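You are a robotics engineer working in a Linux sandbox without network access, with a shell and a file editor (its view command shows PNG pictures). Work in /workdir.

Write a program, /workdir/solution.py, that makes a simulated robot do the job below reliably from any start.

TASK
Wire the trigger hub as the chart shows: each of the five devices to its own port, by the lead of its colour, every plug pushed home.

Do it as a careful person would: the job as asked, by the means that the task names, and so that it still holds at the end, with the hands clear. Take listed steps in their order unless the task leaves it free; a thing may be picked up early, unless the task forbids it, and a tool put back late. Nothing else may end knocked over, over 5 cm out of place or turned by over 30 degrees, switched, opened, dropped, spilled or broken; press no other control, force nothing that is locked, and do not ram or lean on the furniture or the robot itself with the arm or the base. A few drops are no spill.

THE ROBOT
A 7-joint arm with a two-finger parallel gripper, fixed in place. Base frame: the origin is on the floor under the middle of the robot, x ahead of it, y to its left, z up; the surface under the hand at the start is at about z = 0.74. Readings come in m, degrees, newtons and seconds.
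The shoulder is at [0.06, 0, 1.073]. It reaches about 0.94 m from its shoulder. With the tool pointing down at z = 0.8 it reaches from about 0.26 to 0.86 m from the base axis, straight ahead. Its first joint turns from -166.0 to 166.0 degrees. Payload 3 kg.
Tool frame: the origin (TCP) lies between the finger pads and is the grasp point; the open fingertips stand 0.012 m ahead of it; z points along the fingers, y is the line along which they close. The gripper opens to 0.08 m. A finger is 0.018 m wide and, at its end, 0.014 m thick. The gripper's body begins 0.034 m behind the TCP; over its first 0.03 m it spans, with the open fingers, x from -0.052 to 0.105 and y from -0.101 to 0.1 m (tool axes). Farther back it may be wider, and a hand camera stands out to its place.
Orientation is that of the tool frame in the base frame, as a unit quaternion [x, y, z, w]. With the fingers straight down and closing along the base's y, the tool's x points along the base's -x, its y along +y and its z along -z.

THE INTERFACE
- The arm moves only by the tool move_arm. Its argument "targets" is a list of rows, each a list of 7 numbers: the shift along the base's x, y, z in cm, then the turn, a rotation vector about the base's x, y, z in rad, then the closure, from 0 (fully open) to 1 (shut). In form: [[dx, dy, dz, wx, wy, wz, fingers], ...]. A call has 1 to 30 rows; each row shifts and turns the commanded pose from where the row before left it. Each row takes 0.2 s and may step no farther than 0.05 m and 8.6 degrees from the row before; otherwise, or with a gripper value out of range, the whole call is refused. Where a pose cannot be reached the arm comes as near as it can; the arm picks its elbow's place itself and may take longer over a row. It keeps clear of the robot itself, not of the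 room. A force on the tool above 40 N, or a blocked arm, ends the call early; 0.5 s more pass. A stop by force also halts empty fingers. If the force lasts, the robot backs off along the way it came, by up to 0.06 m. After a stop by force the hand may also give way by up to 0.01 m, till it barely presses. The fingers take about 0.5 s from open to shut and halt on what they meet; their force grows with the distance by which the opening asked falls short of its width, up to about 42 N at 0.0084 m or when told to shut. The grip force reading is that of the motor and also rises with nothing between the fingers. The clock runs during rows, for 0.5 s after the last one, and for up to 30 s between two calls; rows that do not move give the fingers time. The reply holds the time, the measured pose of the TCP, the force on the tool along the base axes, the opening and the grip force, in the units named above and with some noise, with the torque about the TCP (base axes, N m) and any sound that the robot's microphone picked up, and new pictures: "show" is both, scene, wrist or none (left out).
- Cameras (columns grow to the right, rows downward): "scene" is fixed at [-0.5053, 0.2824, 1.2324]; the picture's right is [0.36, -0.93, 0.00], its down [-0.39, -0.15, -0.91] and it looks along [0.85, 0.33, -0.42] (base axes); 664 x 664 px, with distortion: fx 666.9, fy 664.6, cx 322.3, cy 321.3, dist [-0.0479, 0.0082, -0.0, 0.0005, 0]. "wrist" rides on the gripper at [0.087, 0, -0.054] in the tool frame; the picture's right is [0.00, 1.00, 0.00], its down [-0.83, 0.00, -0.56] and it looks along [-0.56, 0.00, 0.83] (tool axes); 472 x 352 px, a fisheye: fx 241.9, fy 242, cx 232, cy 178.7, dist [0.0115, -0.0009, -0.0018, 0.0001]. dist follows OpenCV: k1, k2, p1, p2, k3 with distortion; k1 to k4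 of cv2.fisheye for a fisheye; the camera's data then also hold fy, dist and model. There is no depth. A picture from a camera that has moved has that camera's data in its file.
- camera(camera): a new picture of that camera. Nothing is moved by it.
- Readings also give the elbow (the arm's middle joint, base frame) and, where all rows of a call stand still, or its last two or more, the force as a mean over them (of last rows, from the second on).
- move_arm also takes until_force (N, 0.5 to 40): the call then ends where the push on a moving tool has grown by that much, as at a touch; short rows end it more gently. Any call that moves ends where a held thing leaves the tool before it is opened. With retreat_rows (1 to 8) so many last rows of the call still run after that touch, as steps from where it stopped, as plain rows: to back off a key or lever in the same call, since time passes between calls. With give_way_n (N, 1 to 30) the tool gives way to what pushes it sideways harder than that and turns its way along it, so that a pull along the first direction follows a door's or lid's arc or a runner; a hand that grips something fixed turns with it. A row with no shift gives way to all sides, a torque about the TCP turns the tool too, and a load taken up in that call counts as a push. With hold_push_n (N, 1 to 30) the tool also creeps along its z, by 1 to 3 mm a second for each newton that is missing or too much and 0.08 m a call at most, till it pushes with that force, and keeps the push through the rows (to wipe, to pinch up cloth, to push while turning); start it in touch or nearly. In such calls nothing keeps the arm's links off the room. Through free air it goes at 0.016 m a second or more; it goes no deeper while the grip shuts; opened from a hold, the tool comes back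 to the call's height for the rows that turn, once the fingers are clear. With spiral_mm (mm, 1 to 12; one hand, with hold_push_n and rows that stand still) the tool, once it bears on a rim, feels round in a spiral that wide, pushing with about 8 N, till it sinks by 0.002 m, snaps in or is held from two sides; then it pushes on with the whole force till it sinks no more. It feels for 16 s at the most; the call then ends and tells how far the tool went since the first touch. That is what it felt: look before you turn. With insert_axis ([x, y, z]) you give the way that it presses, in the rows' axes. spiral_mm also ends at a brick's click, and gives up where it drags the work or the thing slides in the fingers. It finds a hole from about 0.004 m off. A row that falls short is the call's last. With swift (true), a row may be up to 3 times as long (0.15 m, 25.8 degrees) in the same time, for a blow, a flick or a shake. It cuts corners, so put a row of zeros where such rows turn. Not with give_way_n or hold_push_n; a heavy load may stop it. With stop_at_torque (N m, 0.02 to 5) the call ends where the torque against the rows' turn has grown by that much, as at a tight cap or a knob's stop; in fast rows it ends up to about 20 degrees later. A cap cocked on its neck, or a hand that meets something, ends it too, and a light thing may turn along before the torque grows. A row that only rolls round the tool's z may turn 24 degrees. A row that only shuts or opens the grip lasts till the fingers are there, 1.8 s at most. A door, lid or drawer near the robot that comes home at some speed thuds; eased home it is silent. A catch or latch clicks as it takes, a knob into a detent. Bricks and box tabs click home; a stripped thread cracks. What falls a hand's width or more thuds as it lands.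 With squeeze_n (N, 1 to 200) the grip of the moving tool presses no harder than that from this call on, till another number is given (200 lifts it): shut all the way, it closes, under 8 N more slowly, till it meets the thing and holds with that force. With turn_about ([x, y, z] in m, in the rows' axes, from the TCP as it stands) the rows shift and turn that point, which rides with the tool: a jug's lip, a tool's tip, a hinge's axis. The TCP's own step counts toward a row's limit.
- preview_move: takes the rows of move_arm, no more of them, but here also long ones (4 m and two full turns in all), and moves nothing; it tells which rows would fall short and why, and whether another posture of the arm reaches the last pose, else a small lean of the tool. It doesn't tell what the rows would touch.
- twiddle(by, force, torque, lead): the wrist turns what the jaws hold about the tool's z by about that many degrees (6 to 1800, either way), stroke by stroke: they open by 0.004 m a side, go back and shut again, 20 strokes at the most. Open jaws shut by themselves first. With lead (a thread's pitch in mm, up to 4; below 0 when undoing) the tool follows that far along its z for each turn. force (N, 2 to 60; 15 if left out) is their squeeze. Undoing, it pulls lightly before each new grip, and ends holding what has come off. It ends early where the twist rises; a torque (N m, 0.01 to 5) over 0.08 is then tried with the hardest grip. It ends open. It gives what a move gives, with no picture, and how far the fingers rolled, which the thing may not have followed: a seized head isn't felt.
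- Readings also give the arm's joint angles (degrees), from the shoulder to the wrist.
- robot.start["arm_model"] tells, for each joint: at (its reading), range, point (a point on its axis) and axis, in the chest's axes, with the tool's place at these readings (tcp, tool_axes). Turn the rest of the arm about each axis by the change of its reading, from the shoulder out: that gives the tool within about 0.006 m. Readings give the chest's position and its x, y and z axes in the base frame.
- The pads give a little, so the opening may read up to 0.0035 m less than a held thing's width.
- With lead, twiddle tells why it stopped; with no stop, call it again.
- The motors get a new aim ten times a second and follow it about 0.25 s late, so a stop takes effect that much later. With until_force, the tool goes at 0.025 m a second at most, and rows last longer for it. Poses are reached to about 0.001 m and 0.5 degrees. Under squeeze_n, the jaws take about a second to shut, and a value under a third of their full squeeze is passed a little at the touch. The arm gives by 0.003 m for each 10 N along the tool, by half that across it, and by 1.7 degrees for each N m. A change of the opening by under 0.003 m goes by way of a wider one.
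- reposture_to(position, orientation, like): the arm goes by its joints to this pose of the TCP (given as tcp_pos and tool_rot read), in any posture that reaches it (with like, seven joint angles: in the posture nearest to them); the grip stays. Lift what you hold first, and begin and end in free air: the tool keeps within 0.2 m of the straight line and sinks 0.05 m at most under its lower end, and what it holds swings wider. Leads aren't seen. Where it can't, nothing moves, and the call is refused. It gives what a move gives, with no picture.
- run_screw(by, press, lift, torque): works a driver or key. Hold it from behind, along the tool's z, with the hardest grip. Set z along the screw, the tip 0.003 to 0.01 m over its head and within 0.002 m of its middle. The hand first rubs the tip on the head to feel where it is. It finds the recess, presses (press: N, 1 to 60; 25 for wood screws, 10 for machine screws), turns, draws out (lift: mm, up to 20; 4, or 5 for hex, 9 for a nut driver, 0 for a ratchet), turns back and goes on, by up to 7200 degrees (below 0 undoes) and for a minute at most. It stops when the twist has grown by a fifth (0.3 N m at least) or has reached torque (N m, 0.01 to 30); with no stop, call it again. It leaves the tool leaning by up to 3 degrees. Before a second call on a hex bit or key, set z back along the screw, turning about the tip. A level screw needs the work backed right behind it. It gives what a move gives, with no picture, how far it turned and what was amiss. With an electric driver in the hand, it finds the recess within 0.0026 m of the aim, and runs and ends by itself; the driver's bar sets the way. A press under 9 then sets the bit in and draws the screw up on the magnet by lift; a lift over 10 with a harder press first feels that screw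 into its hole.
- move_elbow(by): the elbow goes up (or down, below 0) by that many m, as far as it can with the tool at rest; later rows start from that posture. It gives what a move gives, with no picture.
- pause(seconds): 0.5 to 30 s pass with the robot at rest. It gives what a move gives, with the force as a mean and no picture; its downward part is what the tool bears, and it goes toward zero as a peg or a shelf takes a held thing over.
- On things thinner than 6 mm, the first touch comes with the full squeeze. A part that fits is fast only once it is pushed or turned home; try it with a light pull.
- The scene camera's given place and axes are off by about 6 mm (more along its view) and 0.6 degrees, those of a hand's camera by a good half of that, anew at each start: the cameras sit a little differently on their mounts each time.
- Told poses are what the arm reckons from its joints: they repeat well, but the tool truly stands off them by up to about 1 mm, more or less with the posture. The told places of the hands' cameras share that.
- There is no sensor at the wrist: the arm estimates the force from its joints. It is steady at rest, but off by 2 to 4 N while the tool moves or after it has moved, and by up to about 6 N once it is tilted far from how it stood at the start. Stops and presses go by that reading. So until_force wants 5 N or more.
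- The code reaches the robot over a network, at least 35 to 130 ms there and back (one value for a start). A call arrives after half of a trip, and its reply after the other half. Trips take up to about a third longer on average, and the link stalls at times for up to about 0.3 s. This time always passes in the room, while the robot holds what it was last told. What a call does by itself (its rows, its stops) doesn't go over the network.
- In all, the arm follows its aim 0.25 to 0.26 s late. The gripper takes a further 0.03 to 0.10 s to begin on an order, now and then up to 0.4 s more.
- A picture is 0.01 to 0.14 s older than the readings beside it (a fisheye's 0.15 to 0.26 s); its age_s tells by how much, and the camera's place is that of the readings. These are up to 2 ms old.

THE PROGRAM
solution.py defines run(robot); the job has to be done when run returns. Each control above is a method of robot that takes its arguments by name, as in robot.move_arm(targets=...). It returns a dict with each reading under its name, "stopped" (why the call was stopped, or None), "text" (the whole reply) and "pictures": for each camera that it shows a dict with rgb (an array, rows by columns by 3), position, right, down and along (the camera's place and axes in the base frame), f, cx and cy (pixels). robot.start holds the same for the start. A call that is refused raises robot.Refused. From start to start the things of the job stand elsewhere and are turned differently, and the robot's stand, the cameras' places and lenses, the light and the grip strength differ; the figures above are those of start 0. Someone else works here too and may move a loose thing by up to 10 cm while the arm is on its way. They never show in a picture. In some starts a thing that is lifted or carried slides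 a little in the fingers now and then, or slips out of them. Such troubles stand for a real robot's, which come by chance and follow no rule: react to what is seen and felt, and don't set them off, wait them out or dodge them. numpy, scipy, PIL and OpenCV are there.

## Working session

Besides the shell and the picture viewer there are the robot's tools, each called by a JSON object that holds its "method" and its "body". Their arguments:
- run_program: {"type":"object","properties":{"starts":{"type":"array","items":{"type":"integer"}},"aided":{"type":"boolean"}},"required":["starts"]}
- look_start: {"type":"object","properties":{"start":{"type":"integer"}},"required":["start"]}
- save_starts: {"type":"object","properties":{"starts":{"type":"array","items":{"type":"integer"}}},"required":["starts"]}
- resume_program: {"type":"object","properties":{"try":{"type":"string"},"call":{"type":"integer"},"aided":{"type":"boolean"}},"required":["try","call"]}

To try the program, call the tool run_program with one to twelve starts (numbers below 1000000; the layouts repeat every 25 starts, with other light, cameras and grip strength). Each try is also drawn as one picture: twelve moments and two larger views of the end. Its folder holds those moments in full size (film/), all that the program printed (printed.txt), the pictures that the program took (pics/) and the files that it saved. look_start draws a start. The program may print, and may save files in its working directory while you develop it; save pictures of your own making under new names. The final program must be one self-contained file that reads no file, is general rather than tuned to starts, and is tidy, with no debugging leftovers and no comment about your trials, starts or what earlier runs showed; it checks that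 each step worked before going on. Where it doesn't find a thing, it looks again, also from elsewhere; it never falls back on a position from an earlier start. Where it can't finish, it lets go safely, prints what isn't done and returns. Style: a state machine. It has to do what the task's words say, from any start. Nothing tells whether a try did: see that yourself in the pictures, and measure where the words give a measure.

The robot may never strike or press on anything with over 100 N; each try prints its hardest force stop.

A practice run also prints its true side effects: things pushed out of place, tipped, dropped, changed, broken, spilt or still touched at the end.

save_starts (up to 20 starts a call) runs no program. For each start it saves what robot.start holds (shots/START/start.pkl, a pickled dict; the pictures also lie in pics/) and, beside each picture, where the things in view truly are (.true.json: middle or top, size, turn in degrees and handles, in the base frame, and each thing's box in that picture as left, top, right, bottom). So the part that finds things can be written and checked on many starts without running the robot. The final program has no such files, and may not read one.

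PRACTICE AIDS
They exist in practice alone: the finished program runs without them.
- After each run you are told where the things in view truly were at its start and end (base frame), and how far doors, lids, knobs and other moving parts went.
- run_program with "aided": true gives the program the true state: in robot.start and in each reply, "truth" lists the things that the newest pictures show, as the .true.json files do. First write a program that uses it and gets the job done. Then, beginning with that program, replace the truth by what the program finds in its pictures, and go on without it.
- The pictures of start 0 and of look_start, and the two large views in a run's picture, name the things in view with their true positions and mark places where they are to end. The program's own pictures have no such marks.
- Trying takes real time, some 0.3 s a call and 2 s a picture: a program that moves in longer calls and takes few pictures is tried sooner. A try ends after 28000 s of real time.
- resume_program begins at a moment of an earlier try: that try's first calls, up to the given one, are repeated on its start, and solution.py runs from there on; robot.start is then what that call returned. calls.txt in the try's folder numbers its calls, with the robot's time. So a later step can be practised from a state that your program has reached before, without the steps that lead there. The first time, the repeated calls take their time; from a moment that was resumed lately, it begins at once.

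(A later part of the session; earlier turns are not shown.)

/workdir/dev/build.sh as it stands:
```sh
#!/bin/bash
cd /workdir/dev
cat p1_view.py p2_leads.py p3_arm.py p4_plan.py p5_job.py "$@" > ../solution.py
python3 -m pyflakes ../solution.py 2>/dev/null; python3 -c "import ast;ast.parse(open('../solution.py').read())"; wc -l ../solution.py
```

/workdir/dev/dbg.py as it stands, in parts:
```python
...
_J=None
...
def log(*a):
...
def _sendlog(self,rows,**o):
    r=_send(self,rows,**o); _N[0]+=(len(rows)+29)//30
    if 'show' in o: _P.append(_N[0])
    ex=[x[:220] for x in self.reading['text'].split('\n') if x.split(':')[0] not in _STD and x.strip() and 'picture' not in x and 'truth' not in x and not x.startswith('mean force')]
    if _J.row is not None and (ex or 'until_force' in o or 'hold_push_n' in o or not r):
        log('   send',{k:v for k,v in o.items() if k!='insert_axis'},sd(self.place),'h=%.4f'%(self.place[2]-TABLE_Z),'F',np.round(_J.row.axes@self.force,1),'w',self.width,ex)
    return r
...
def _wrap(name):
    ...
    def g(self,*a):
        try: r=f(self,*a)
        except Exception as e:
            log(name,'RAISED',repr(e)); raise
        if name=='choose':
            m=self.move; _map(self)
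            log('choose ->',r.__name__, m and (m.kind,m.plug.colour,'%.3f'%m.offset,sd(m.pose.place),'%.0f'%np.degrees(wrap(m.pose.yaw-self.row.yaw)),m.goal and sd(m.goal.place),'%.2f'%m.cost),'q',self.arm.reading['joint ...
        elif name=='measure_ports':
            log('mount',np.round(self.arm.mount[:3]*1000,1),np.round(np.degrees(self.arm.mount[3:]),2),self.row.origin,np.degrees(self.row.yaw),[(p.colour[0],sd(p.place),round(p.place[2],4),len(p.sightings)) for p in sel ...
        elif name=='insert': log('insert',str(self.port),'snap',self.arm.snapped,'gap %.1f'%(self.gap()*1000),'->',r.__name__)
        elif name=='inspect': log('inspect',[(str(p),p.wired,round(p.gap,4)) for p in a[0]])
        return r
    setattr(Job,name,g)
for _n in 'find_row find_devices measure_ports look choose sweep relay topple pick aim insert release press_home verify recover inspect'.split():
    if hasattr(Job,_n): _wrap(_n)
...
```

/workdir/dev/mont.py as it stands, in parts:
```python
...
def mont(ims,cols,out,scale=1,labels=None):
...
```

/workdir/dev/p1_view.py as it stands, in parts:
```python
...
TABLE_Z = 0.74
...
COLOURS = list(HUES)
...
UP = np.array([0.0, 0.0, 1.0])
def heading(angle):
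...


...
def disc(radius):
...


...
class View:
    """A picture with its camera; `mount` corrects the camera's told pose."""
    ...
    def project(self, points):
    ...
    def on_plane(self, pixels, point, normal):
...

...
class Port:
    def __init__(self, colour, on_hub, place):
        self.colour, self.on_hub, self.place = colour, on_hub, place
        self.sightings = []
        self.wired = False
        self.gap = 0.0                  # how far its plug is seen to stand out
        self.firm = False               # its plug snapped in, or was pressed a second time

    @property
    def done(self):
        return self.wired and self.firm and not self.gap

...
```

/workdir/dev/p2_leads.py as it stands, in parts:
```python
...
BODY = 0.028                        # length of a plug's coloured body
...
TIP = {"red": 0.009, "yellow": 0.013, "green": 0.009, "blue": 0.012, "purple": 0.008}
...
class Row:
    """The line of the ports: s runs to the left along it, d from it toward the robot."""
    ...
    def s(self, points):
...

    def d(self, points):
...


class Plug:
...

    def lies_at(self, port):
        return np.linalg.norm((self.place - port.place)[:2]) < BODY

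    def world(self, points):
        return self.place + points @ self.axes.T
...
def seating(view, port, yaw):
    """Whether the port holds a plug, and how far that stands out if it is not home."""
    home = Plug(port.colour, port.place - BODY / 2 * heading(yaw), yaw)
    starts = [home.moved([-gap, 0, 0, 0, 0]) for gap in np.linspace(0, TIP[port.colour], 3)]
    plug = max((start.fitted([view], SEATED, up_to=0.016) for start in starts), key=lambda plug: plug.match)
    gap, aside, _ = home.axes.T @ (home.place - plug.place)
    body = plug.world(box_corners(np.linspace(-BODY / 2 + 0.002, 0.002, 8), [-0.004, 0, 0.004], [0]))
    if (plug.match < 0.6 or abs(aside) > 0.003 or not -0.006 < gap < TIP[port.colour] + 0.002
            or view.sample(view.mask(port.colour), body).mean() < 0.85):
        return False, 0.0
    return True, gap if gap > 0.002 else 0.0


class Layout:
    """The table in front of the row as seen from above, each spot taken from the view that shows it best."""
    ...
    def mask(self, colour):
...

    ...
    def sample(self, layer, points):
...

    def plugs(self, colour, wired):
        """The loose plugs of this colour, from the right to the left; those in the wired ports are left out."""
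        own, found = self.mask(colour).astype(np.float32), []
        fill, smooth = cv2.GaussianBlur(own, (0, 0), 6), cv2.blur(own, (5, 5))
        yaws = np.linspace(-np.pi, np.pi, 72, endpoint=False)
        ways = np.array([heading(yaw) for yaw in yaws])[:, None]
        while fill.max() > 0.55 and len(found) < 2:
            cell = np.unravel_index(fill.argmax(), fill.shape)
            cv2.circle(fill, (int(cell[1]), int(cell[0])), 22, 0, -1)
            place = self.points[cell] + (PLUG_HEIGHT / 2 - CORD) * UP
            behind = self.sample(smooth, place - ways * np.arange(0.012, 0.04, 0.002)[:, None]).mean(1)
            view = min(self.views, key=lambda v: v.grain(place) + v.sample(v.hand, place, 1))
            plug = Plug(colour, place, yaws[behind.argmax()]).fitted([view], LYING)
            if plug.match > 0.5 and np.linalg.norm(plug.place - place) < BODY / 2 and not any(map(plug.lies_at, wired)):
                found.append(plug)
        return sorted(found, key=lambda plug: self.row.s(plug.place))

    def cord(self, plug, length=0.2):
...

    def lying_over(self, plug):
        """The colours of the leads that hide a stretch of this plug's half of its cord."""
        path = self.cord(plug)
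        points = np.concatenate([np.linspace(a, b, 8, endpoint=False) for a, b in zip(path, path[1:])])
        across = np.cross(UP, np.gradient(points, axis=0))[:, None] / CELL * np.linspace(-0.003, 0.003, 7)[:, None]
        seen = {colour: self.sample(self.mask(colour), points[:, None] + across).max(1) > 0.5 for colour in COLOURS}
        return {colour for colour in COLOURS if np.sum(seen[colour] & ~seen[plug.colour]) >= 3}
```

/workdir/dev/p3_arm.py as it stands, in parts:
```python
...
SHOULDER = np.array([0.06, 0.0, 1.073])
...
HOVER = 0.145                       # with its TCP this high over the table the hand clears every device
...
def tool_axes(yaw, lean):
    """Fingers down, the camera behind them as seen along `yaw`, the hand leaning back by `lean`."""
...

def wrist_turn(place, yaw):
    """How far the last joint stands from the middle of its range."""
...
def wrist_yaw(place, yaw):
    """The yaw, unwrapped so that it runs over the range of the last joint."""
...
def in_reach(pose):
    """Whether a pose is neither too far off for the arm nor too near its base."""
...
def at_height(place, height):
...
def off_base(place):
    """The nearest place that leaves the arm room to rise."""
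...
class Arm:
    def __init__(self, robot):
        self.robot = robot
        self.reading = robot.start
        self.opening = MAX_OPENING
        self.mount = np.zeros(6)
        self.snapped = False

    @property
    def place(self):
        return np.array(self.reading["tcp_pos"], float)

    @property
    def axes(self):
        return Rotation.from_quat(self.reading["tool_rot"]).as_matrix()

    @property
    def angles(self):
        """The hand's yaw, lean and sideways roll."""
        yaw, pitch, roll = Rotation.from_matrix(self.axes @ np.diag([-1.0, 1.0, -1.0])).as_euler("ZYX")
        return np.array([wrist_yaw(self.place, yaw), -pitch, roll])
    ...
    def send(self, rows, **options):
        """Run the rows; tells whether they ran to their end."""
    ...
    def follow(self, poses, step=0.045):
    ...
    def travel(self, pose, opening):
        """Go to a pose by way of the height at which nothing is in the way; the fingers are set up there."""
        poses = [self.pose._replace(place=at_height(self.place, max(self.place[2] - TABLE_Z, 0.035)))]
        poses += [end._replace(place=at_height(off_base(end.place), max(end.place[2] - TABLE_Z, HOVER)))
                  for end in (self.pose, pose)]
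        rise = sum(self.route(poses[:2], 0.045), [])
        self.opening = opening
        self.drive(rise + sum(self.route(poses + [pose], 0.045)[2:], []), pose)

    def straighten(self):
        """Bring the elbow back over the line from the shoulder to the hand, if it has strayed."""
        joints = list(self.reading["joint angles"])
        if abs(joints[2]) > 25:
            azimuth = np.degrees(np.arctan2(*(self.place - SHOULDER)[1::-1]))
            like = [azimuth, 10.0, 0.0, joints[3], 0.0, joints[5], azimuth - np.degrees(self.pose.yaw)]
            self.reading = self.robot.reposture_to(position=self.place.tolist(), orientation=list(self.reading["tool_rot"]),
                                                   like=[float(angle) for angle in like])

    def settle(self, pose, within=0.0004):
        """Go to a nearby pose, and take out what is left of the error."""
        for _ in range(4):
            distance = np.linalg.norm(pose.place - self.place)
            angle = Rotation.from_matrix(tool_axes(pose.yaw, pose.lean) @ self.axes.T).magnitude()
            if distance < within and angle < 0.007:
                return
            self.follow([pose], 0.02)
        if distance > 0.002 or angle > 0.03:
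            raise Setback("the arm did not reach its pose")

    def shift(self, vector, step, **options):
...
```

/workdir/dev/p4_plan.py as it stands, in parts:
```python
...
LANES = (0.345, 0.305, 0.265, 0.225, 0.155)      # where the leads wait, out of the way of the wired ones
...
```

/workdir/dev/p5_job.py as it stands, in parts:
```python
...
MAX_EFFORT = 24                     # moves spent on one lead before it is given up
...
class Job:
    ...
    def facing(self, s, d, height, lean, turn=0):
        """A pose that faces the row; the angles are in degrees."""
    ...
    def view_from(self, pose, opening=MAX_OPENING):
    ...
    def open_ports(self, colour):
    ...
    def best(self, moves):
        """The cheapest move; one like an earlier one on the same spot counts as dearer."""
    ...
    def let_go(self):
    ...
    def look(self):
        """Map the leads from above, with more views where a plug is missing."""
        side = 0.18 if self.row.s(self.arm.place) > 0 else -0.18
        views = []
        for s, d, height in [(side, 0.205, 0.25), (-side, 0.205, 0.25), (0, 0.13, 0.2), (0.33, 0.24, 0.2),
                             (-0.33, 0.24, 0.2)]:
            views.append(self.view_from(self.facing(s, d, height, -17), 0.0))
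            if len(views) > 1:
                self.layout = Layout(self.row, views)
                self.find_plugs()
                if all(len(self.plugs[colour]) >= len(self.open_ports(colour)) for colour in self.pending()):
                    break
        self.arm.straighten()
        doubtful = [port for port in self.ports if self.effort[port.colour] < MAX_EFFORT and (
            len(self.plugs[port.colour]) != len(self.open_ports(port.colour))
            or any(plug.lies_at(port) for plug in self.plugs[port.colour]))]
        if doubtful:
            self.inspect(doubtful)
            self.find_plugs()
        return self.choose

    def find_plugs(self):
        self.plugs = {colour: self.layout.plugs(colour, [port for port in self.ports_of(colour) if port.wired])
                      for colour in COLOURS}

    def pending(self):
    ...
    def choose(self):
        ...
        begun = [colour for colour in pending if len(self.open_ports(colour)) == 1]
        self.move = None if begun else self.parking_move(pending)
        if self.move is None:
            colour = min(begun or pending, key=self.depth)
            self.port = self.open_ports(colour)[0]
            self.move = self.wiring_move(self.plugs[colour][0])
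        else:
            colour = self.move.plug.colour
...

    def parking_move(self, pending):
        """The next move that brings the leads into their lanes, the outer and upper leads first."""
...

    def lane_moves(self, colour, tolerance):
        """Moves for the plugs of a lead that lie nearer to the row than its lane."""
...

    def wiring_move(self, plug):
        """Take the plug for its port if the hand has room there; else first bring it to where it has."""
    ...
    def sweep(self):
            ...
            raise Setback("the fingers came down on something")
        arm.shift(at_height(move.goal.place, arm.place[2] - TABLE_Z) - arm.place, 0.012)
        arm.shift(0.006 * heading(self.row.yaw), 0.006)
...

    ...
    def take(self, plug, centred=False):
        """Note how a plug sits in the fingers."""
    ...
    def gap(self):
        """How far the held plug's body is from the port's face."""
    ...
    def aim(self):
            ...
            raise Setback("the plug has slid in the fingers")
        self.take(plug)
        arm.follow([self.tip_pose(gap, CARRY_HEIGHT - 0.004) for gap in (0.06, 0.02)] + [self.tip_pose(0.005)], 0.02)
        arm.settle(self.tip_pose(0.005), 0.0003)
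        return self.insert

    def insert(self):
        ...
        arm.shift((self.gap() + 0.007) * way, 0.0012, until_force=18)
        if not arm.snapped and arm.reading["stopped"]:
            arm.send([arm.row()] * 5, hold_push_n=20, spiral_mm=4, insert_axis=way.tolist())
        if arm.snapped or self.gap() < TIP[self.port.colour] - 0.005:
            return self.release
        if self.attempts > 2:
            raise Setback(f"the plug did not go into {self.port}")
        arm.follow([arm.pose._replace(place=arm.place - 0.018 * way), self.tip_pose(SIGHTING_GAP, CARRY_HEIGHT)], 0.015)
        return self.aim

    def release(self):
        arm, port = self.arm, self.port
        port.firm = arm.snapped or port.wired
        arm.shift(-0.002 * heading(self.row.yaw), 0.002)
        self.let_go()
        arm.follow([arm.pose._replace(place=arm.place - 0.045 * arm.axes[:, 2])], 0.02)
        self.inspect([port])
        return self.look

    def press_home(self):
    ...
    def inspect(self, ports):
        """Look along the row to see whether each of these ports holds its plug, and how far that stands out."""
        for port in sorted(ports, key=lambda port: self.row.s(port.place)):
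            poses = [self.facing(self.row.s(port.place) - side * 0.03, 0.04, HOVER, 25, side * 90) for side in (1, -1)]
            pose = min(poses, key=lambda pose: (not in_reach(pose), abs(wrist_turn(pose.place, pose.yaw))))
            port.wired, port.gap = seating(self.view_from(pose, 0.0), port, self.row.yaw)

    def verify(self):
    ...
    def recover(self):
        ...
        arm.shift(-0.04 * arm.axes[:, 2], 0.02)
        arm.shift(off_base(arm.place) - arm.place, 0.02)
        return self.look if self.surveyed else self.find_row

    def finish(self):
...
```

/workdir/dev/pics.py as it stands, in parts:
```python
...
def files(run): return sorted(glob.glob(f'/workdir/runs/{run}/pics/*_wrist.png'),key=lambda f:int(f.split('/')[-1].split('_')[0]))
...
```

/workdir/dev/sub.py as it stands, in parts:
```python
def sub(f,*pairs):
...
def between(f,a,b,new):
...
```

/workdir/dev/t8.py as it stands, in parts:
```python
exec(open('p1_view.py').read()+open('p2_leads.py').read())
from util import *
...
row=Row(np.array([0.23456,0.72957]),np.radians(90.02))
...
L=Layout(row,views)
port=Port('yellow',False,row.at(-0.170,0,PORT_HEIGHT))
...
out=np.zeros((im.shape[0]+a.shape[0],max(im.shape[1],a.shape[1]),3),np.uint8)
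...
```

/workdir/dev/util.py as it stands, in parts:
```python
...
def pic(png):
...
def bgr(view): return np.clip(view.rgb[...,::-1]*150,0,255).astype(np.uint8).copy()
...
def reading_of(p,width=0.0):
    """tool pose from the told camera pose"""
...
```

View /workdir/tmp/m.png

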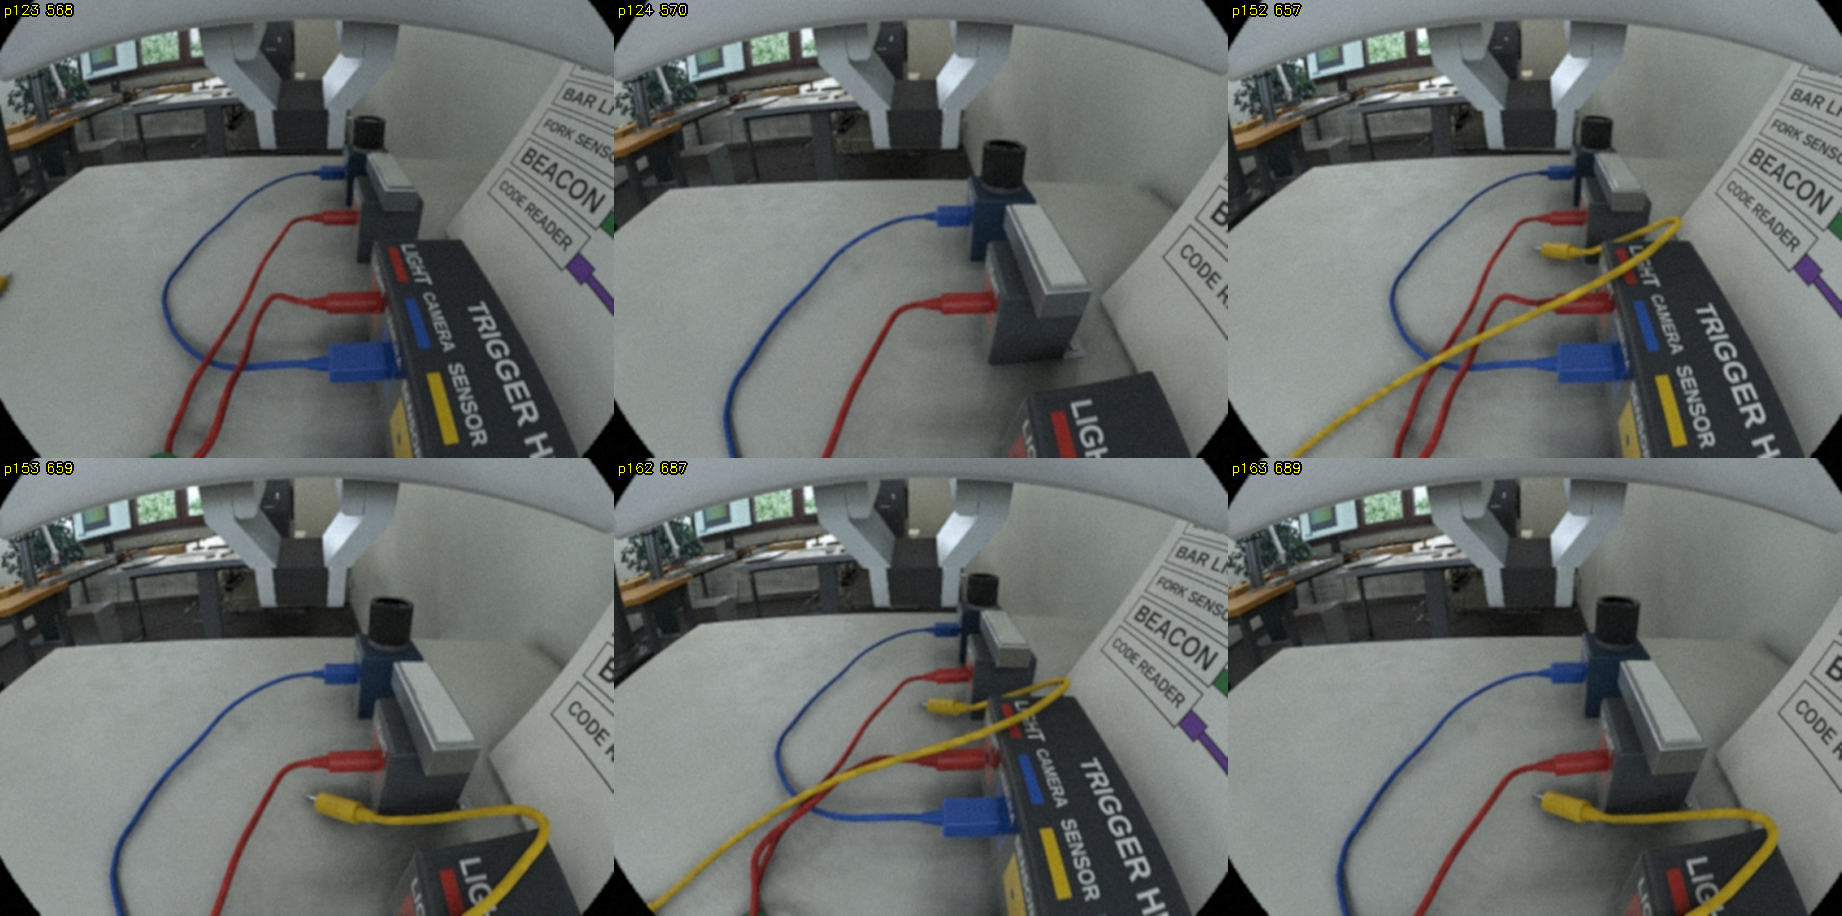

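```bash
cd /workdir/dev && cp -r /workdir/dev /workdir/tmp/dev_012 && python3 - <<'E'
from sub import *
sub('p2_leads.py',
('''    def lies_at(self, port):
        return np.linalg.norm((self.place - port.place)[:2]) < BODY

''',''),
('''            if plug.match > 0.5 and np.linalg.norm(plug.place - place) < BODY / 2 and not any(map(plug.lies_at, wired)):
                found.append(plug)
        return sorted(found, key=lambda plug: self.row.s(plug.place))
''','''            if (plug.match > 0.5 and np.linalg.norm(plug.place - place) < BODY / 2
                    and not any(self.may_sit_in(plug, port) for port in wired)):
                found.append(plug)
        return sorted(found, key=lambda plug: self.row.s(plug.place))

    def may_sit_in(self, plug, port):
        """Whether what looks like a plug on the table may be one that sits higher up, in this port."""
        seat = port.place - BODY / 2 * heading(self.row.yaw)
        return any(np.linalg.norm(view.on_plane(view.project(plug.place), seat, UP) - seat) < BODY
                   for view in self.views)
'''),
('''            or view.sample(view.mask(port.colour), body).mean() < 0.85):''',
 '''            or view.sample(view.label >= 0, body).mean() < 0.85 or view.sample(view.mask(port.colour), body).mean() < 0.5):'''))
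between('p2_leads.py','    def lying_over(self',None,'''    def pieces(self, colour):
        """The stretches of a lead that show, each under its own number; specks are left out."""
        numbers, _ = ndimage.label(self.mask(colour), np.ones((3, 3)))
        return numbers * (np.bincount(numbers.ravel())[numbers] > 20)

    def around(self, colour, radius):
        return cv2.dilate((self.pieces(colour) > 0).astype(np.uint8), disc(radius)) > 0

    def meetings(self, colour, other):
        """The places where two leads cross or touch."""
        zones, count = ndimage.label(self.around(colour, 6) & self.around(other, 6))
        return [self.points[zones == number].mean(0) for number in range(1, count + 1)]

    def is_cut(self, colour, other, place):
        """Whether the other lead passes over this one near a place, so that it shows in two stretches."""
        near = self.around(other, 4) & (np.linalg.norm(self.points - place, axis=-1) < 0.06)
        return np.count_nonzero(np.unique(self.pieces(colour)[near])) > 1
''')
sub('p3_arm.py',
('''    @property
    def force(self):
        return np.array(self.reading["force"], float)

''','''    @property
    def height(self):
        return self.place[2] - TABLE_Z

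'''),
('max(self.place[2] - TABLE_Z, 0.035)','max(self.height, 0.035)'))
between('p3_arm.py','    def straighten(self)','    def settle(','''    def reposture(self, pose):
        """Go to a pose in free air by the joints, with the elbow over the line from the shoulder to the hand."""
        azimuth = np.degrees(np.arctan2(*(pose.place - SHOULDER)[1::-1]))
        like = [azimuth, 10.0, 0.0, 115.0, 0.0, 65.0, azimuth - np.degrees(wrist_yaw(pose.place, pose.yaw))]
        orientation = Rotation.from_matrix(tool_axes(pose.yaw, pose.lean)).as_quat()
        self.reading = self.robot.reposture_to(position=pose.place.tolist(), orientation=orientation.tolist(),
                                               like=[float(angle) for angle in like])

    def straighten(self):
        """Take up the usual posture again if the elbow has strayed."""
        if abs(self.reading["joint angles"][2]) > 25:
            self.reposture(self.pose)

    def withdraw(self, pose):
        """Rise and go to a pose in free air, also from a posture in which the wrist can turn no farther."""
        for place in (at_height(off_base(self.place), max(self.height, HOVER)), pose.place):
            self.shift(place - self.place, 0.03)
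            if self.height < HOVER - 0.02:
                return
        self.reposture(pose)

''')
sub('p5_job.py',
('''        self.arm.straighten()
        doubtful = [port for port in self.ports if self.effort[port.colour] < MAX_EFFORT and (
            len(self.plugs[port.colour]) != len(self.open_ports(port.colour))
            or any(plug.lies_at(port) for plug in self.plugs[port.colour]))]
        if doubtful:
            self.inspect(doubtful)
            self.find_plugs()
        return self.choose
''','''        self.arm.straighten()
        doubtful = [port for port in self.ports if self.is_doubtful(port)]
        if doubtful:
            self.inspect(doubtful)
            self.find_plugs()
        return self.choose

    def is_doubtful(self, port):
        """Whether a port was worked on since it was last seen, or the loose plugs do not agree with its state."""
        plugs = self.plugs[port.colour]
        at_odds = len(plugs) != len(self.open_ports(port.colour)) or any(self.layout.may_sit_in(p, port) for p in plugs)
        return not port.checked or (at_odds and self.effort[port.colour] < MAX_EFFORT)
'''),
('''        self.move = None if begun else self.parking_move(pending)
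        if self.move is None:
            colour = min(begun or pending, key=self.depth)
            self.port = self.open_ports(colour)[0]
            self.move = self.wiring_move(self.plugs[colour][0])
''','''        self.move = None if begun else self.parking_move()
        if self.move is None and not begun and self.waiting():
            return self.assign_lane
        if self.move is None:
            colour = min(begun or pending, key=self.depth)
            self.port, plugs = self.open_ports(colour)[0], self.plugs[colour]
            self.move = self.wiring_move(max(plugs, key=lambda plug: plug.match) if begun else plugs[0])
'''),
('''        if not arm.snapped and arm.reading["stopped"]:
            arm.send([arm.row()] * 5, hold_push_n=20, spiral_mm=4, insert_axis=way.tolist())
        if arm.snapped or self.gap() < TIP[self.port.colour] - 0.005:
''','''        if not arm.snapped and arm.reading["stopped"]:
            if self.gap() > TIP[self.port.colour] - 0.005 and not self.port.wired:
                arm.send([arm.row()] * 5, hold_push_n=20, spiral_mm=4, insert_axis=way.tolist())
            else:
                arm.shift(0.008 * way, 0.001, until_force=25)
        if arm.snapped or self.port.wired or self.gap() < TIP[self.port.colour] - 0.005:
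'''),
('''        port.firm = arm.snapped or port.wired
        arm.shift(-0.002 * heading(self.row.yaw), 0.002)
        self.let_go()
        arm.follow([arm.pose._replace(place=arm.place - 0.045 * arm.axes[:, 2])], 0.02)
        self.inspect([port])
        return self.look
''','''        port.firm, port.wired, port.checked = arm.snapped or port.wired, True, False
        arm.shift(-0.002 * heading(self.row.yaw), 0.002)
        self.let_go()
        arm.shift(-0.045 * arm.axes[:, 2], 0.02)
        return self.look
'''),
('''        self.take(plug)
        self.attempts = 2
        return self.insert
''','''        self.take(plug)
        return self.insert
'''),
('''            poses = [self.facing(self.row.s(port.place) - side * 0.03, 0.04, HOVER, 25, side * 90) for side in (1, -1)]
            pose = min(poses, key=lambda pose: (not in_reach(pose), abs(wrist_turn(pose.place, pose.yaw))))
            port.wired, port.gap = seating(self.view_from(pose, 0.0), port, self.row.yaw)
''','''            for short in (0.03, -0.02) if port.wired else (0.03,):
                poses = [self.facing(self.row.s(port.place) - side * short, 0.04, HOVER, 25, side * 90) for side in (1, -1)]
                pose = min(poses, key=lambda pose: (not in_reach(pose), abs(wrist_turn(pose.place, pose.yaw))))
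                port.wired, port.gap = seating(self.view_from(pose, 0.0), port, self.row.yaw)
                port.checked = True
                if port.wired:
                    break
'''),
('''        arm.shift(off_base(arm.place) - arm.place, 0.02)
        return self.look if self.surveyed else self.find_row
''','''        if not self.surveyed:
            return self.find_row
        arm.withdraw(self.facing(0, 0.205, 0.25, -17))
        return self.look
'''),
('at_height(move.goal.place, arm.place[2] - TABLE_Z)','at_height(move.goal.place, arm.height)'))
between('p5_job.py','    def parking_move(self','    def lane_moves(','''    def waiting(self):
        """The loose leads that have no lane yet, from the robot toward the row."""
        colours = [colour for colour in self.pending() if len(self.plugs[colour]) == 2 and colour not in self.lanes]
        return sorted(colours, key=self.depth, reverse=True)

    def assign_lane(self):
        """Give the next lane to the outermost lead that lies under no other, so that no two get hooked together."""
        waiting = self.waiting()
        colour = next((colour for colour in waiting if not self.lies_under_another(colour)), waiting[0])
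        self.lanes[colour] = LANES[len(self.lanes)]
        return self.choose

    def lies_under_another(self, colour):
        for other in [other for other in self.pending() if other != colour and other not in self.lanes]:
            for place in self.layout.meetings(colour, other):
                pose = self.facing(self.row.s(place), np.clip(self.row.d(place), 0.07, 0.3), 0.08, 0)
                if Layout(self.row, [self.view_from(pose, 0.0)]).is_cut(colour, other, place):
                    return True
        return False

    def parking_move(self):
        """The next move that brings a lead into its lane, if one is not there."""
        for colour in self.lanes:
            if colour in self.pending() and len(self.plugs[colour]) == 2 and self.effort[colour] < 8:
                newest = colour == list(self.lanes)[-1] and not any(port.wired for port in self.ports)
                move = self.best(self.lane_moves(colour, 0.015 if newest else max(self.lanes[colour] - 0.2, 0.04)))
                if move is not None:
                    return move
        return None

''')
sub('p1_view.py',('''        self.firm = False               # its plug snapped in, or was pressed a second time
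''','''        self.firm = False               # its plug snapped in, or was pressed a second time
        self.checked = True             # it was seen since it was last worked on
'''),('return self.wired and self.firm and not self.gap','return self.wired and self.firm and self.checked and not self.gap'))
sub('dbg.py',("np.round(_J.row.axes@self.force,1)","np.round(_J.row.axes@np.array(self.reading['force']),1)"),
("press_home verify recover inspect'","press_home verify recover inspect assign_lane lies_under_another'"),
("        elif name=='insert':","        elif name=='assign_lane': log('lanes',self.lanes)\n        elif name=='lies_under_another': log('under',a[0],r)\n        elif name=='insert':"),
("log('choose ->',r.__name__, m and","log('choose ->',r.__name__, r.__name__ in ('sweep','pick','relay') and"))
E
./build.sh dbg.py; sed -i 's/for p in L.plugs(.yellow.,\[\]): .*/for p in L.plugs("yellow",[]): print(row.s(p.place),row.d(p.place),p.match,L.may_sit_in(p,port))/' t8.py; python3 t8.py
cat > t9.py <<'E'
# crossings in the close-ups of earlier runs
import sys,re
exec(open('p1_view.py').read()+open('p2_leads.py').read())
from util import *
from pics import files
ims=[];labs=[]
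for run in sys.argv[1:]:
    l=[x for x in open(f'../runs/{run}/log.txt') if '] mount' in x][0]
    g=re.findall(r'\[([-\d. e]+)\]',l); mt=[np.array(x.split(),float) for x in g[:3]]
    yaw=float(re.search(r'\] (-?[\d.e-]+) \[\(',l)[1])
    mount=np.r_[mt[0]/1000,np.radians(mt[1])]; row=Row(mt[2],np.radians(yaw))
    for i,f in enumerate(files(run)[:60]):
        p=pic(f)
        if i<18 or not 0.85<p['position'][2]<0.89: continue
        v=View(p,mount,reading_of(p,0.02)); L=Layout(row,[v]); under=reading_of(p)['tcp_pos']
        for a,b in itertools.combinations(COLOURS,2):
            for m in L.meetings(a,b):
                if np.linalg.norm((m-under)[:2])<0.11 and row.d(m)>0.02:
                    c=v.project(m); im=cv2.getRectSubPix(bgr(v),(110,80),(float(c[0]),float(c[1])))
                    ims.append(cv2.resize(im,None,fx=2,fy=2)); labs.append('%s p%d %s:%d %s:%d'%(run[-1],i,a[0],L.is_cut(a,b,m),b[0],L.is_cut(b,a,m)))
print(len(ims)); mont(ims[:56],8,'/workdir/tmp/m.png',1.0,labs)
E
time python3 t9.py 012_start0 012_start1 012_start2 012_start4 012_start5 012_start6 012_start7 012_start9 011_start3 011_start8
```

```text
1357 ../solution.py
-0.20106932280205503 0.0032832530969340696 0.6730769230769231 True
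0.1766081818910915 0.16085451037821552 1.0 False
77
real	0m39.568s
user	0m33.970s
sys	0m1.856s
```

View /workdir/tmp/m.png

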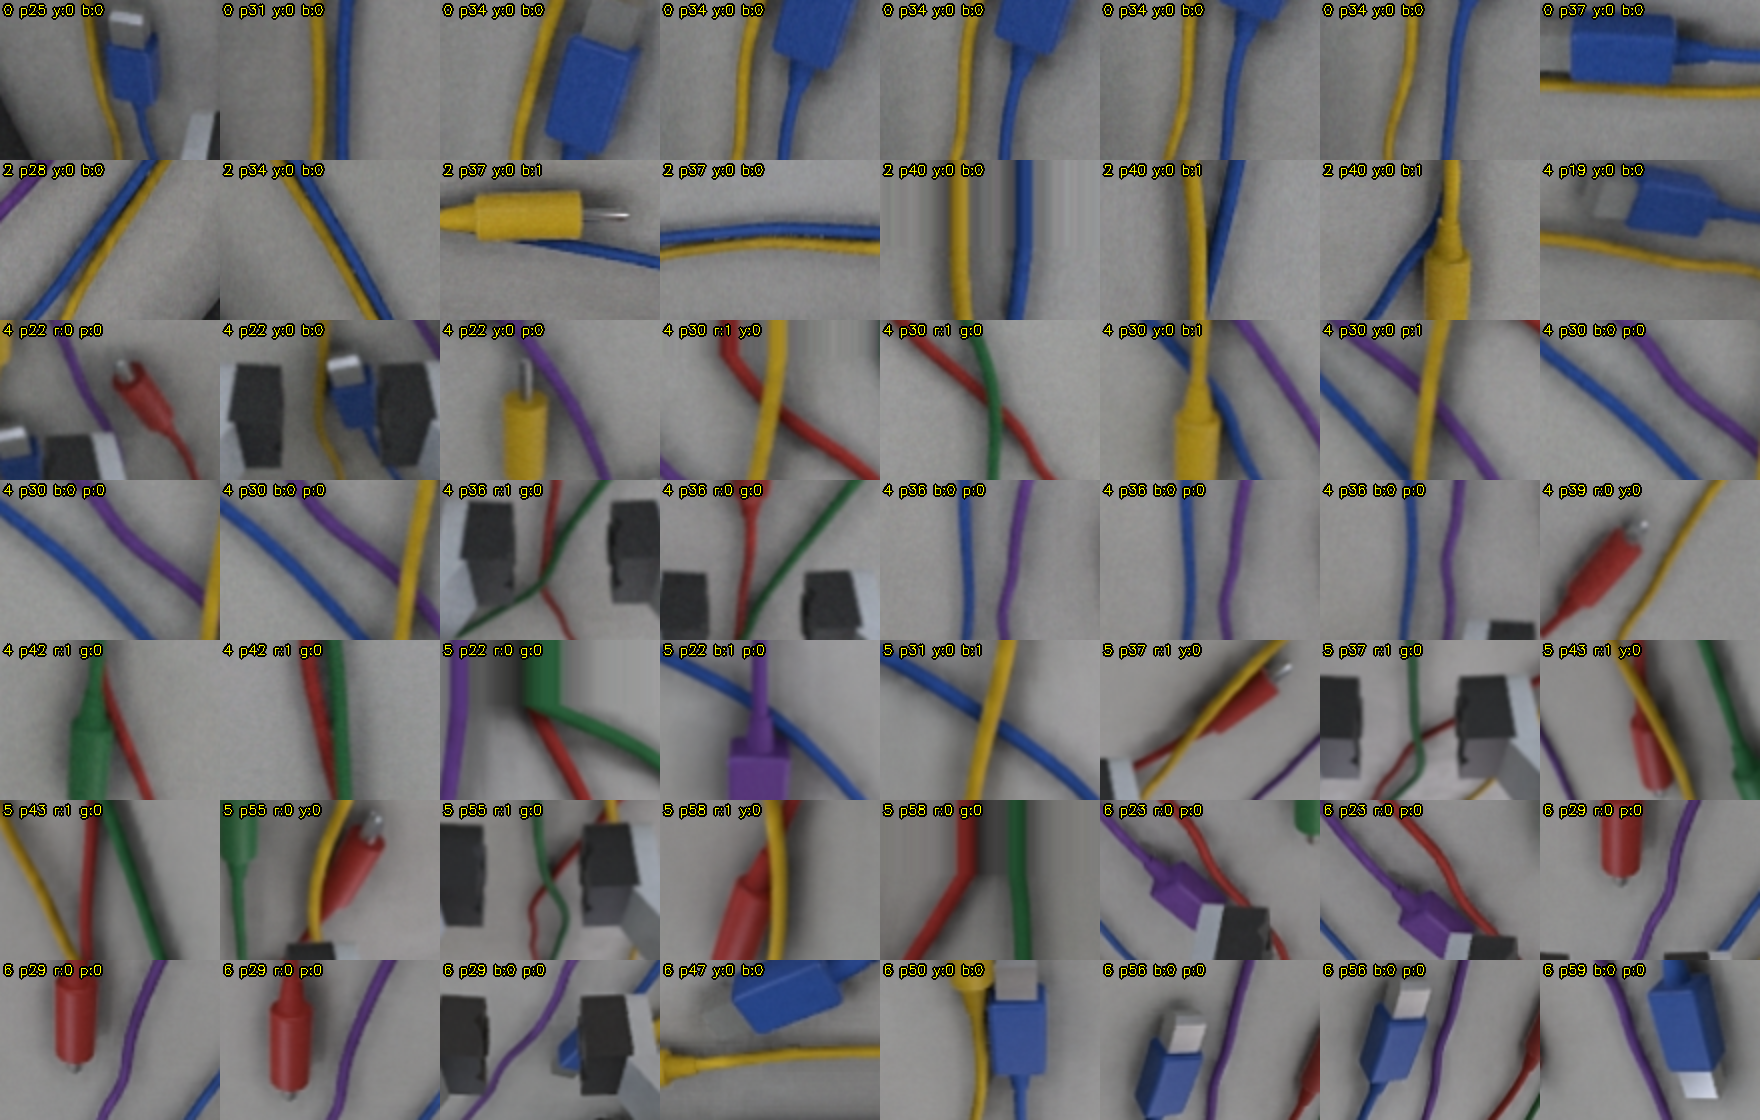

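```bash
cd /workdir/dev && sed -i 's/self.around(colour, 6) & self.around(other, 6)/self.around(colour, 4) \& self.around(other, 4)/' p2_leads.py && ./build.sh dbg.py
```

```text
1357 ../solution.py
```

{"method": "run_program", "body": {"starts": [4,5,9,25,35,36], "aided": true}}

```text
start 4: the program ran to its end; ended at 905 s after 520 calls; force stops 0; side effects: none; picture: runs/013_start4/film.png
truly, at the start (base frame, m): blue lead middle [0.085, 0.636, 0.743]; blue plug middle [-0.131, 0.641, 0.746], turned 89.0 degrees; blue plug middle [0.3, 0.63, 0.746], turned -91.0 degrees; red lead middle [0.097, 0.523, 0.743]; red plug middle [-0.113, 0.488, 0.746], turned 98.0 degrees; red plug middle [0.307, 0.554, 0.746], turned -83.0 degrees; yellow lead middle [0.169, 0.661, 0.743]; yellow plug middle [0.385, 0.645, 0.746], turned -94.0 degrees; yellow plug middle [-0.046, 0.675, 0.746], turned 86.0 degrees; green lead middle [0.049, 0.545, 0.744]; green plug middle [0.258, 0.503, 0.746], turned -102.0 degrees; green plug middle [-0.161, 0.578, 0.746], turned 82.0 degrees; purple lead middle [0.21, 0.584, 0.743]; purple plug middle [0.424, 0.583, 0.746], turned -90.0 degrees; purple plug middle [-0.003, 0.583, 0.746], turned 90.0 degrees
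truly, at the end (base frame, m): blue lead middle [-0.027, 0.621, 0.754]; blue plug middle [-0.155, 0.717, 0.772], turned 0.0 degrees; blue plug middle [0.093, 0.717, 0.771], turned 1.0 degrees; red lead middle [-0.001, 0.604, 0.755]; red plug middle [-0.05, 0.716, 0.772], turned 0.0 degrees; red plug middle [0.051, 0.716, 0.772], turned 0.0 degrees; yellow lead middle [0.216, 0.609, 0.753]; yellow plug middle [0.305, 0.718, 0.772], turned 0.0 degrees; yellow plug middle [0.135, 0.718, 0.772], turned 0.0 degrees; green lead middle [0.306, 0.608, 0.755]; green plug middle [0.38, 0.716, 0.772], turned 0.0 degrees; green plug middle [0.219, 0.716, 0.772], turned 0.0 degrees; purple lead middle [0.318, 0.628, 0.756]; purple plug middle [0.46, 0.715, 0.771], turned -1.0 degrees; purple plug middle [0.177, 0.715, 0.771], turned 0.0 degrees; wiring chart middle [0.135, 0.924, 0.873], turned 0.0 degrees
All five devices are wired to the hub.
time 905.2 effort {'green': 4, 'red': 4, 'purple': 4, 'blue': 6, 'yellow': 4} setbacks 0

start 5: the program ran to its end; ended at 972 s after 538 calls; force stops 0; side effects: none; picture: runs/013_start5/film.png
truly, at the start (base frame, m): blue lead middle [-0.03, 0.61, 0.743]; blue plug middle [-0.244, 0.585, 0.746], turned 97.0 degrees; blue plug middle [0.185, 0.634, 0.746], turned -84.0 degrees; red lead middle [0.035, 0.516, 0.743]; red plug middle [-0.177, 0.549, 0.746], turned 81.0 degrees; red plug middle [0.245, 0.479, 0.746], turned -96.0 degrees; yellow lead middle [0.112, 0.65, 0.743]; yellow plug middle [0.328, 0.634, 0.746], turned -94.0 degrees; yellow plug middle [-0.103, 0.664, 0.746], turned 86.0 degrees; green lead middle [0.019, 0.488, 0.744]; green plug middle [0.216, 0.556, 0.746], turned -64.0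 degrees; green plug middle [-0.191, 0.481, 0.746], turned 85.0 degrees; purple lead middle [0.059, 0.598, 0.743]; purple plug middle [0.272, 0.588, 0.746], turned -89.0 degrees; purple plug middle [-0.152, 0.622, 0.747], turned 79.0 degrees; wiring chart middle [0.07, 0.918, 0.873], turned 0.0 degrees
truly, at the end (base frame, m): blue lead middle [-0.078, 0.62, 0.754]; blue plug middle [-0.205, 0.717, 0.772], turned 0.0 degrees; blue plug middle [0.043, 0.717, 0.771], turned 0.0 degrees; red lead middle [-0.05, 0.604, 0.755]; red plug middle [-0.1, 0.716, 0.772], turned 0.0 degrees; red plug middle [0.001, 0.716, 0.772], turned 0.0 degrees; yellow lead middle [0.166, 0.609, 0.754]; yellow plug middle [0.255, 0.718, 0.772], turned 0.0 degrees; yellow plug middle [0.085, 0.718, 0.772], turned 0.0 degrees; green lead middle [0.256, 0.607, 0.755]; green plug middle [0.33, 0.715, 0.772], turned 0.0 degrees; green plug middle [0.169, 0.716, 0.772], turned 0.0 degrees; purple lead middle [0.268, 0.628, 0.756]; purple plug middle [0.41, 0.715, 0.771], turned -1.0 degrees; purple plug middle [0.127, 0.715, 0.771], turned 0.0 degrees; wiring chart middle [0.07, 0.918, 0.873], turned 0.0 degrees
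All five devices are wired to the hub.
time 971.8 effort {'green': 4, 'red': 4, 'purple': 4, 'blue': 5, 'yellow': 5} setbacks 0

start 9: the program ran to its end; ended at 964 s after 548 calls; force stops 0; side effects: none; picture: runs/013_start9/film.png
truly, at the start (base frame, m): blue lead middle [0.61, -0.005, 0.743]; blue plug middle [0.633, 0.21, 0.746], turned -6.0 degrees; blue plug middle [0.586, -0.219, 0.746], turned 174.0 degrees; red lead middle [0.499, -0.081, 0.743]; red plug middle [0.496, 0.133, 0.746], turned 1.0 degrees; red plug middle [0.502, -0.294, 0.746], turned -179.0 degrees; yellow lead middle [0.636, -0.177, 0.743]; yellow plug middle [0.621, -0.392, 0.746], turned 176.0 degrees; yellow plug middle [0.65, 0.039, 0.746], turned -4.0 degrees; green lead middle [0.438, -0.084, 0.743]; green plug middle [0.415, -0.296, 0.746], turned 174.0 degrees; green plug middle [0.462, 0.129, 0.746], turned -6.0 degrees; purple lead middle [0.557, -0.063, 0.743]; purple plug middle [0.54, -0.276, 0.746], turned 176.0 degrees; purple plug middle [0.573, 0.15, 0.746], turned -4.0 degrees
truly, at the end (base frame, m): blue lead middle [0.57, 0.027, 0.754]; blue plug middle [0.667, 0.155, 0.772], turned -90.0 degrees; blue plug middle [0.667, -0.093, 0.771], turned -90.0 degrees; red lead middle [0.553, 0.001, 0.755]; red plug middle [0.666, 0.05, 0.771], turned -90.0 degrees; red plug middle [0.666, -0.051, 0.772], turned -90.0 degrees; yellow lead middle [0.559, -0.216, 0.754]; yellow plug middle [0.668, -0.305, 0.772], turned -90.0 degrees; yellow plug middle [0.668, -0.135, 0.772], turned -90.0 degrees; green lead middle [0.557, -0.306, 0.754]; green plug middle [0.665, -0.38, 0.771], turned -89.0 degrees; green plug middle [0.666, -0.219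, 0.772], turned -90.0 degrees; purple lead middle [0.578, -0.317, 0.756]; purple plug middle [0.665, -0.46, 0.771], turned -92.0 degrees; purple plug middle [0.665, -0.177, 0.772], turned -90.0 degrees; wiring chart middle [0.88, -0.111, 0.873], turned -89.0 degrees
All five devices are wired to the hub.
time 963.5 effort {'green': 4, 'red': 4, 'purple': 4, 'blue': 6, 'yellow': 5} setbacks 0

start 25: the program ran to its end; ended at 941 s after 528 calls; force stops 1, the hardest at 40 N; side effects: none; picture: runs/013_start25/film.png
truly, at the start (base frame, m): blue lead middle [0.148, 0.669, 0.743]; blue plug middle [-0.066, 0.685, 0.746], turned 85.0 degrees; blue plug middle [0.363, 0.653, 0.746], turned -93.0 degrees; red lead middle [0.297, 0.616, 0.745]; red plug middle [0.083, 0.617, 0.746], turned -92.0 degrees; red plug middle [0.511, 0.632, 0.746], turned 95.0 degrees; yellow lead middle [0.231, 0.68, 0.743]; yellow plug middle [0.446, 0.665, 0.746], turned -93.0 degrees; yellow plug middle [0.017, 0.709, 0.746], turned 79.0 degrees; green lead middle [0.344, 0.506, 0.743]; green plug middle [0.557, 0.494, 0.746], turned -93.0 degrees; green plug middle [0.13, 0.519, 0.746], turned 87.0 degrees; purple lead middle [0.19, 0.576, 0.743]; purple plug middle [0.403, 0.59, 0.746], turned -84.0 degrees; purple plug middle [-0.022, 0.563, 0.746], turned 89.0 degrees
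truly, at the end (base frame, m): blue lead middle [0.072, 0.62, 0.754]; blue plug middle [-0.055, 0.717, 0.772], turned 0.0 degrees; blue plug middle [0.193, 0.717, 0.771], turned 0.0 degrees; red lead middle [0.099, 0.603, 0.755]; red plug middle [0.05, 0.716, 0.772], turned 0.0 degrees; red plug middle [0.151, 0.716, 0.772], turned 0.0 degrees; yellow lead middle [0.316, 0.609, 0.754]; yellow plug middle [0.405, 0.718, 0.772], turned 0.0 degrees; yellow plug middle [0.235, 0.718, 0.772], turned 0.0 degrees; green lead middle [0.406, 0.607, 0.755]; green plug middle [0.48, 0.715, 0.772], turned 0.0 degrees; green plug middle [0.319, 0.716, 0.772], turned 0.0 degrees; purple lead middle [0.418, 0.628, 0.757]; purple plug middle [0.56, 0.715, 0.772], turned -1.0 degrees; purple plug middle [0.277, 0.715, 0.772], turned 0.0 degrees; wiring chart middle [0.235, 0.928, 0.873], turned 0.0 degrees
All five devices are wired to the hub.
time 940.8 effort {'green': 4, 'purple': 4, 'red': 4, 'blue': 6, 'yellow': 5} setbacks 0

start 35: the program ran to its end; ended at 1005 s after 572 calls; force stops 0; side effects: none; picture: runs/013_start35/film.png
truly, at the start (base frame, m): blue lead middle [0.609, -0.218, 0.743]; blue plug middle [0.615, -0.002, 0.746], turned -2.0 degrees; blue plug middle [0.602, -0.433, 0.746], turned 178.0 degrees; red lead middle [0.492, -0.123, 0.743]; red plug middle [0.468, 0.089, 0.746], turned 6.0 degrees; red plug middle [0.515, -0.335, 0.746], turned -174.0 degrees; yellow lead middle [0.645, -0.221, 0.743]; yellow plug middle [0.64, -0.437, 0.746], turned 179.0 degrees; yellow plug middle [0.647, -0.005, 0.746], turned -1.0 degrees; green lead middle [0.436, -0.189, 0.743]; green plug middle [0.451, -0.402, 0.746], turned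 -176.0 degrees; green plug middle [0.421, 0.025, 0.746], turned 4.0 degrees; purple lead middle [0.531, -0.211, 0.743]; purple plug middle [0.525, -0.425, 0.746], turned 179.0 degrees; purple plug middle [0.535, 0.002, 0.746], turned -1.0 degrees
truly, at the end (base frame, m): blue lead middle [0.57, -0.023, 0.754]; blue plug middle [0.667, 0.105, 0.771], turned -90.0 degrees; blue plug middle [0.667, -0.143, 0.771], turned -90.0 degrees; red lead middle [0.553, -0.049, 0.755]; red plug middle [0.666, 0.0, 0.772], turned -90.0 degrees; red plug middle [0.666, -0.101, 0.772], turned -90.0 degrees; yellow lead middle [0.558, -0.273, 0.757]; yellow plug middle [0.668, -0.355, 0.772], turned 90.0 degrees; yellow plug middle [0.668, -0.185, 0.772], turned 90.0 degrees; green lead middle [0.557, -0.356, 0.756]; green plug middle [0.665, -0.43, 0.771], turned -90.0 degrees; green plug middle [0.666, -0.269, 0.772], turned -90.0 degrees; purple lead middle [0.578, -0.368, 0.758]; purple plug middle [0.665, -0.51, 0.772], turned -90.0 degrees; purple plug middle [0.665, -0.227, 0.772], turned -90.0 degrees; wiring chart middle [0.874, -0.185, 0.873], turned -90.0 degrees
All five devices are wired to the hub.
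time 1005.0 effort {'green': 4, 'red': 4, 'purple': 4, 'blue': 6, 'yellow': 7} setbacks 0

start 36: the program ran to its end; ended at 98 s after 28 calls; force stops 0; side effects: none; picture: runs/013_start36/film.png
truly, at the start (base frame, m): blue lead middle [-0.036, 0.618, 0.743]; blue plug middle [-0.252, 0.616, 0.746], turned 90.0 degrees; blue plug middle [0.179, 0.619, 0.746], turned -88.0 degrees; red lead middle [-0.059, 0.57, 0.743]; red plug middle [-0.272, 0.579, 0.746], turned 87.0 degrees; red plug middle [0.155, 0.56, 0.746], turned -93.0 degrees; yellow lead middle [0.099, 0.688, 0.743]; yellow plug middle [0.315, 0.678, 0.746], turned -93.0 degrees; yellow plug middle [-0.117, 0.698, 0.746], turned 87.0 degrees; green lead middle [0.069, 0.539, 0.743]; green plug middle [0.282, 0.556, 0.746], turned -85.0 degrees; green plug middle [-0.144, 0.522, 0.746], turned 95.0 degrees; purple lead middle [0.11, 0.597, 0.743]; purple plug middle [0.323, 0.62, 0.746], turned -83.0 degrees; purple plug middle [-0.102, 0.578, 0.746], turned 96.0 degrees
truly, at the end (base frame, m): blue lead middle [-0.036, 0.618, 0.743]; blue plug middle [-0.252, 0.616, 0.746], turned 90.0 degrees; blue plug middle [0.179, 0.619, 0.746], turned -88.0 degrees; red lead middle [-0.059, 0.57, 0.743]; red plug middle [-0.272, 0.579, 0.746], turned 87.0 degrees; red plug middle [0.155, 0.56, 0.746], turned -93.0 degrees; yellow lead middle [0.099, 0.688, 0.743]; yellow plug middle [0.315, 0.678, 0.746], turned -93.0 degrees; yellow plug middle [-0.117, 0.698, 0.746], turned 87.0 degrees; green lead middle [0.069, 0.539, 0.743]; green plug middle [0.282, 0.556, 0.746], turned -85.0 degrees; green plug middle [-0.144, 0.522, 0.746], turned 95.0 degrees; purple lead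 middle [0.11, 0.597, 0.743]; purple plug middle [0.323, 0.62, 0.746], turned -83.0 degrees; purple plug middle [-0.102, 0.578, 0.746], turned 96.0 degrees
find_row: the arm fell short of its goal
find_row: the arm fell short of its goal
find_row: the arm fell short of its goal
find_row: the arm fell short of its goal
find_row: the arm fell short of its goal
find_row: the arm fell short of its goal
find_row: the arm fell short of its goal
find_row: the arm fell short of its goal
find_row: the arm fell short of its goal
find_row: the arm fell short of its goal
find_row: the arm fell short of its goal
find_row: the arm fell short of its goal
find_row: the arm fell short of its goal
find_row: the arm fell short of its goal
finish: the arm fell short of its goal
Not wired at both ends: red, yellow, green, blue, purple
time 98.2 effort {} setbacks 14
```

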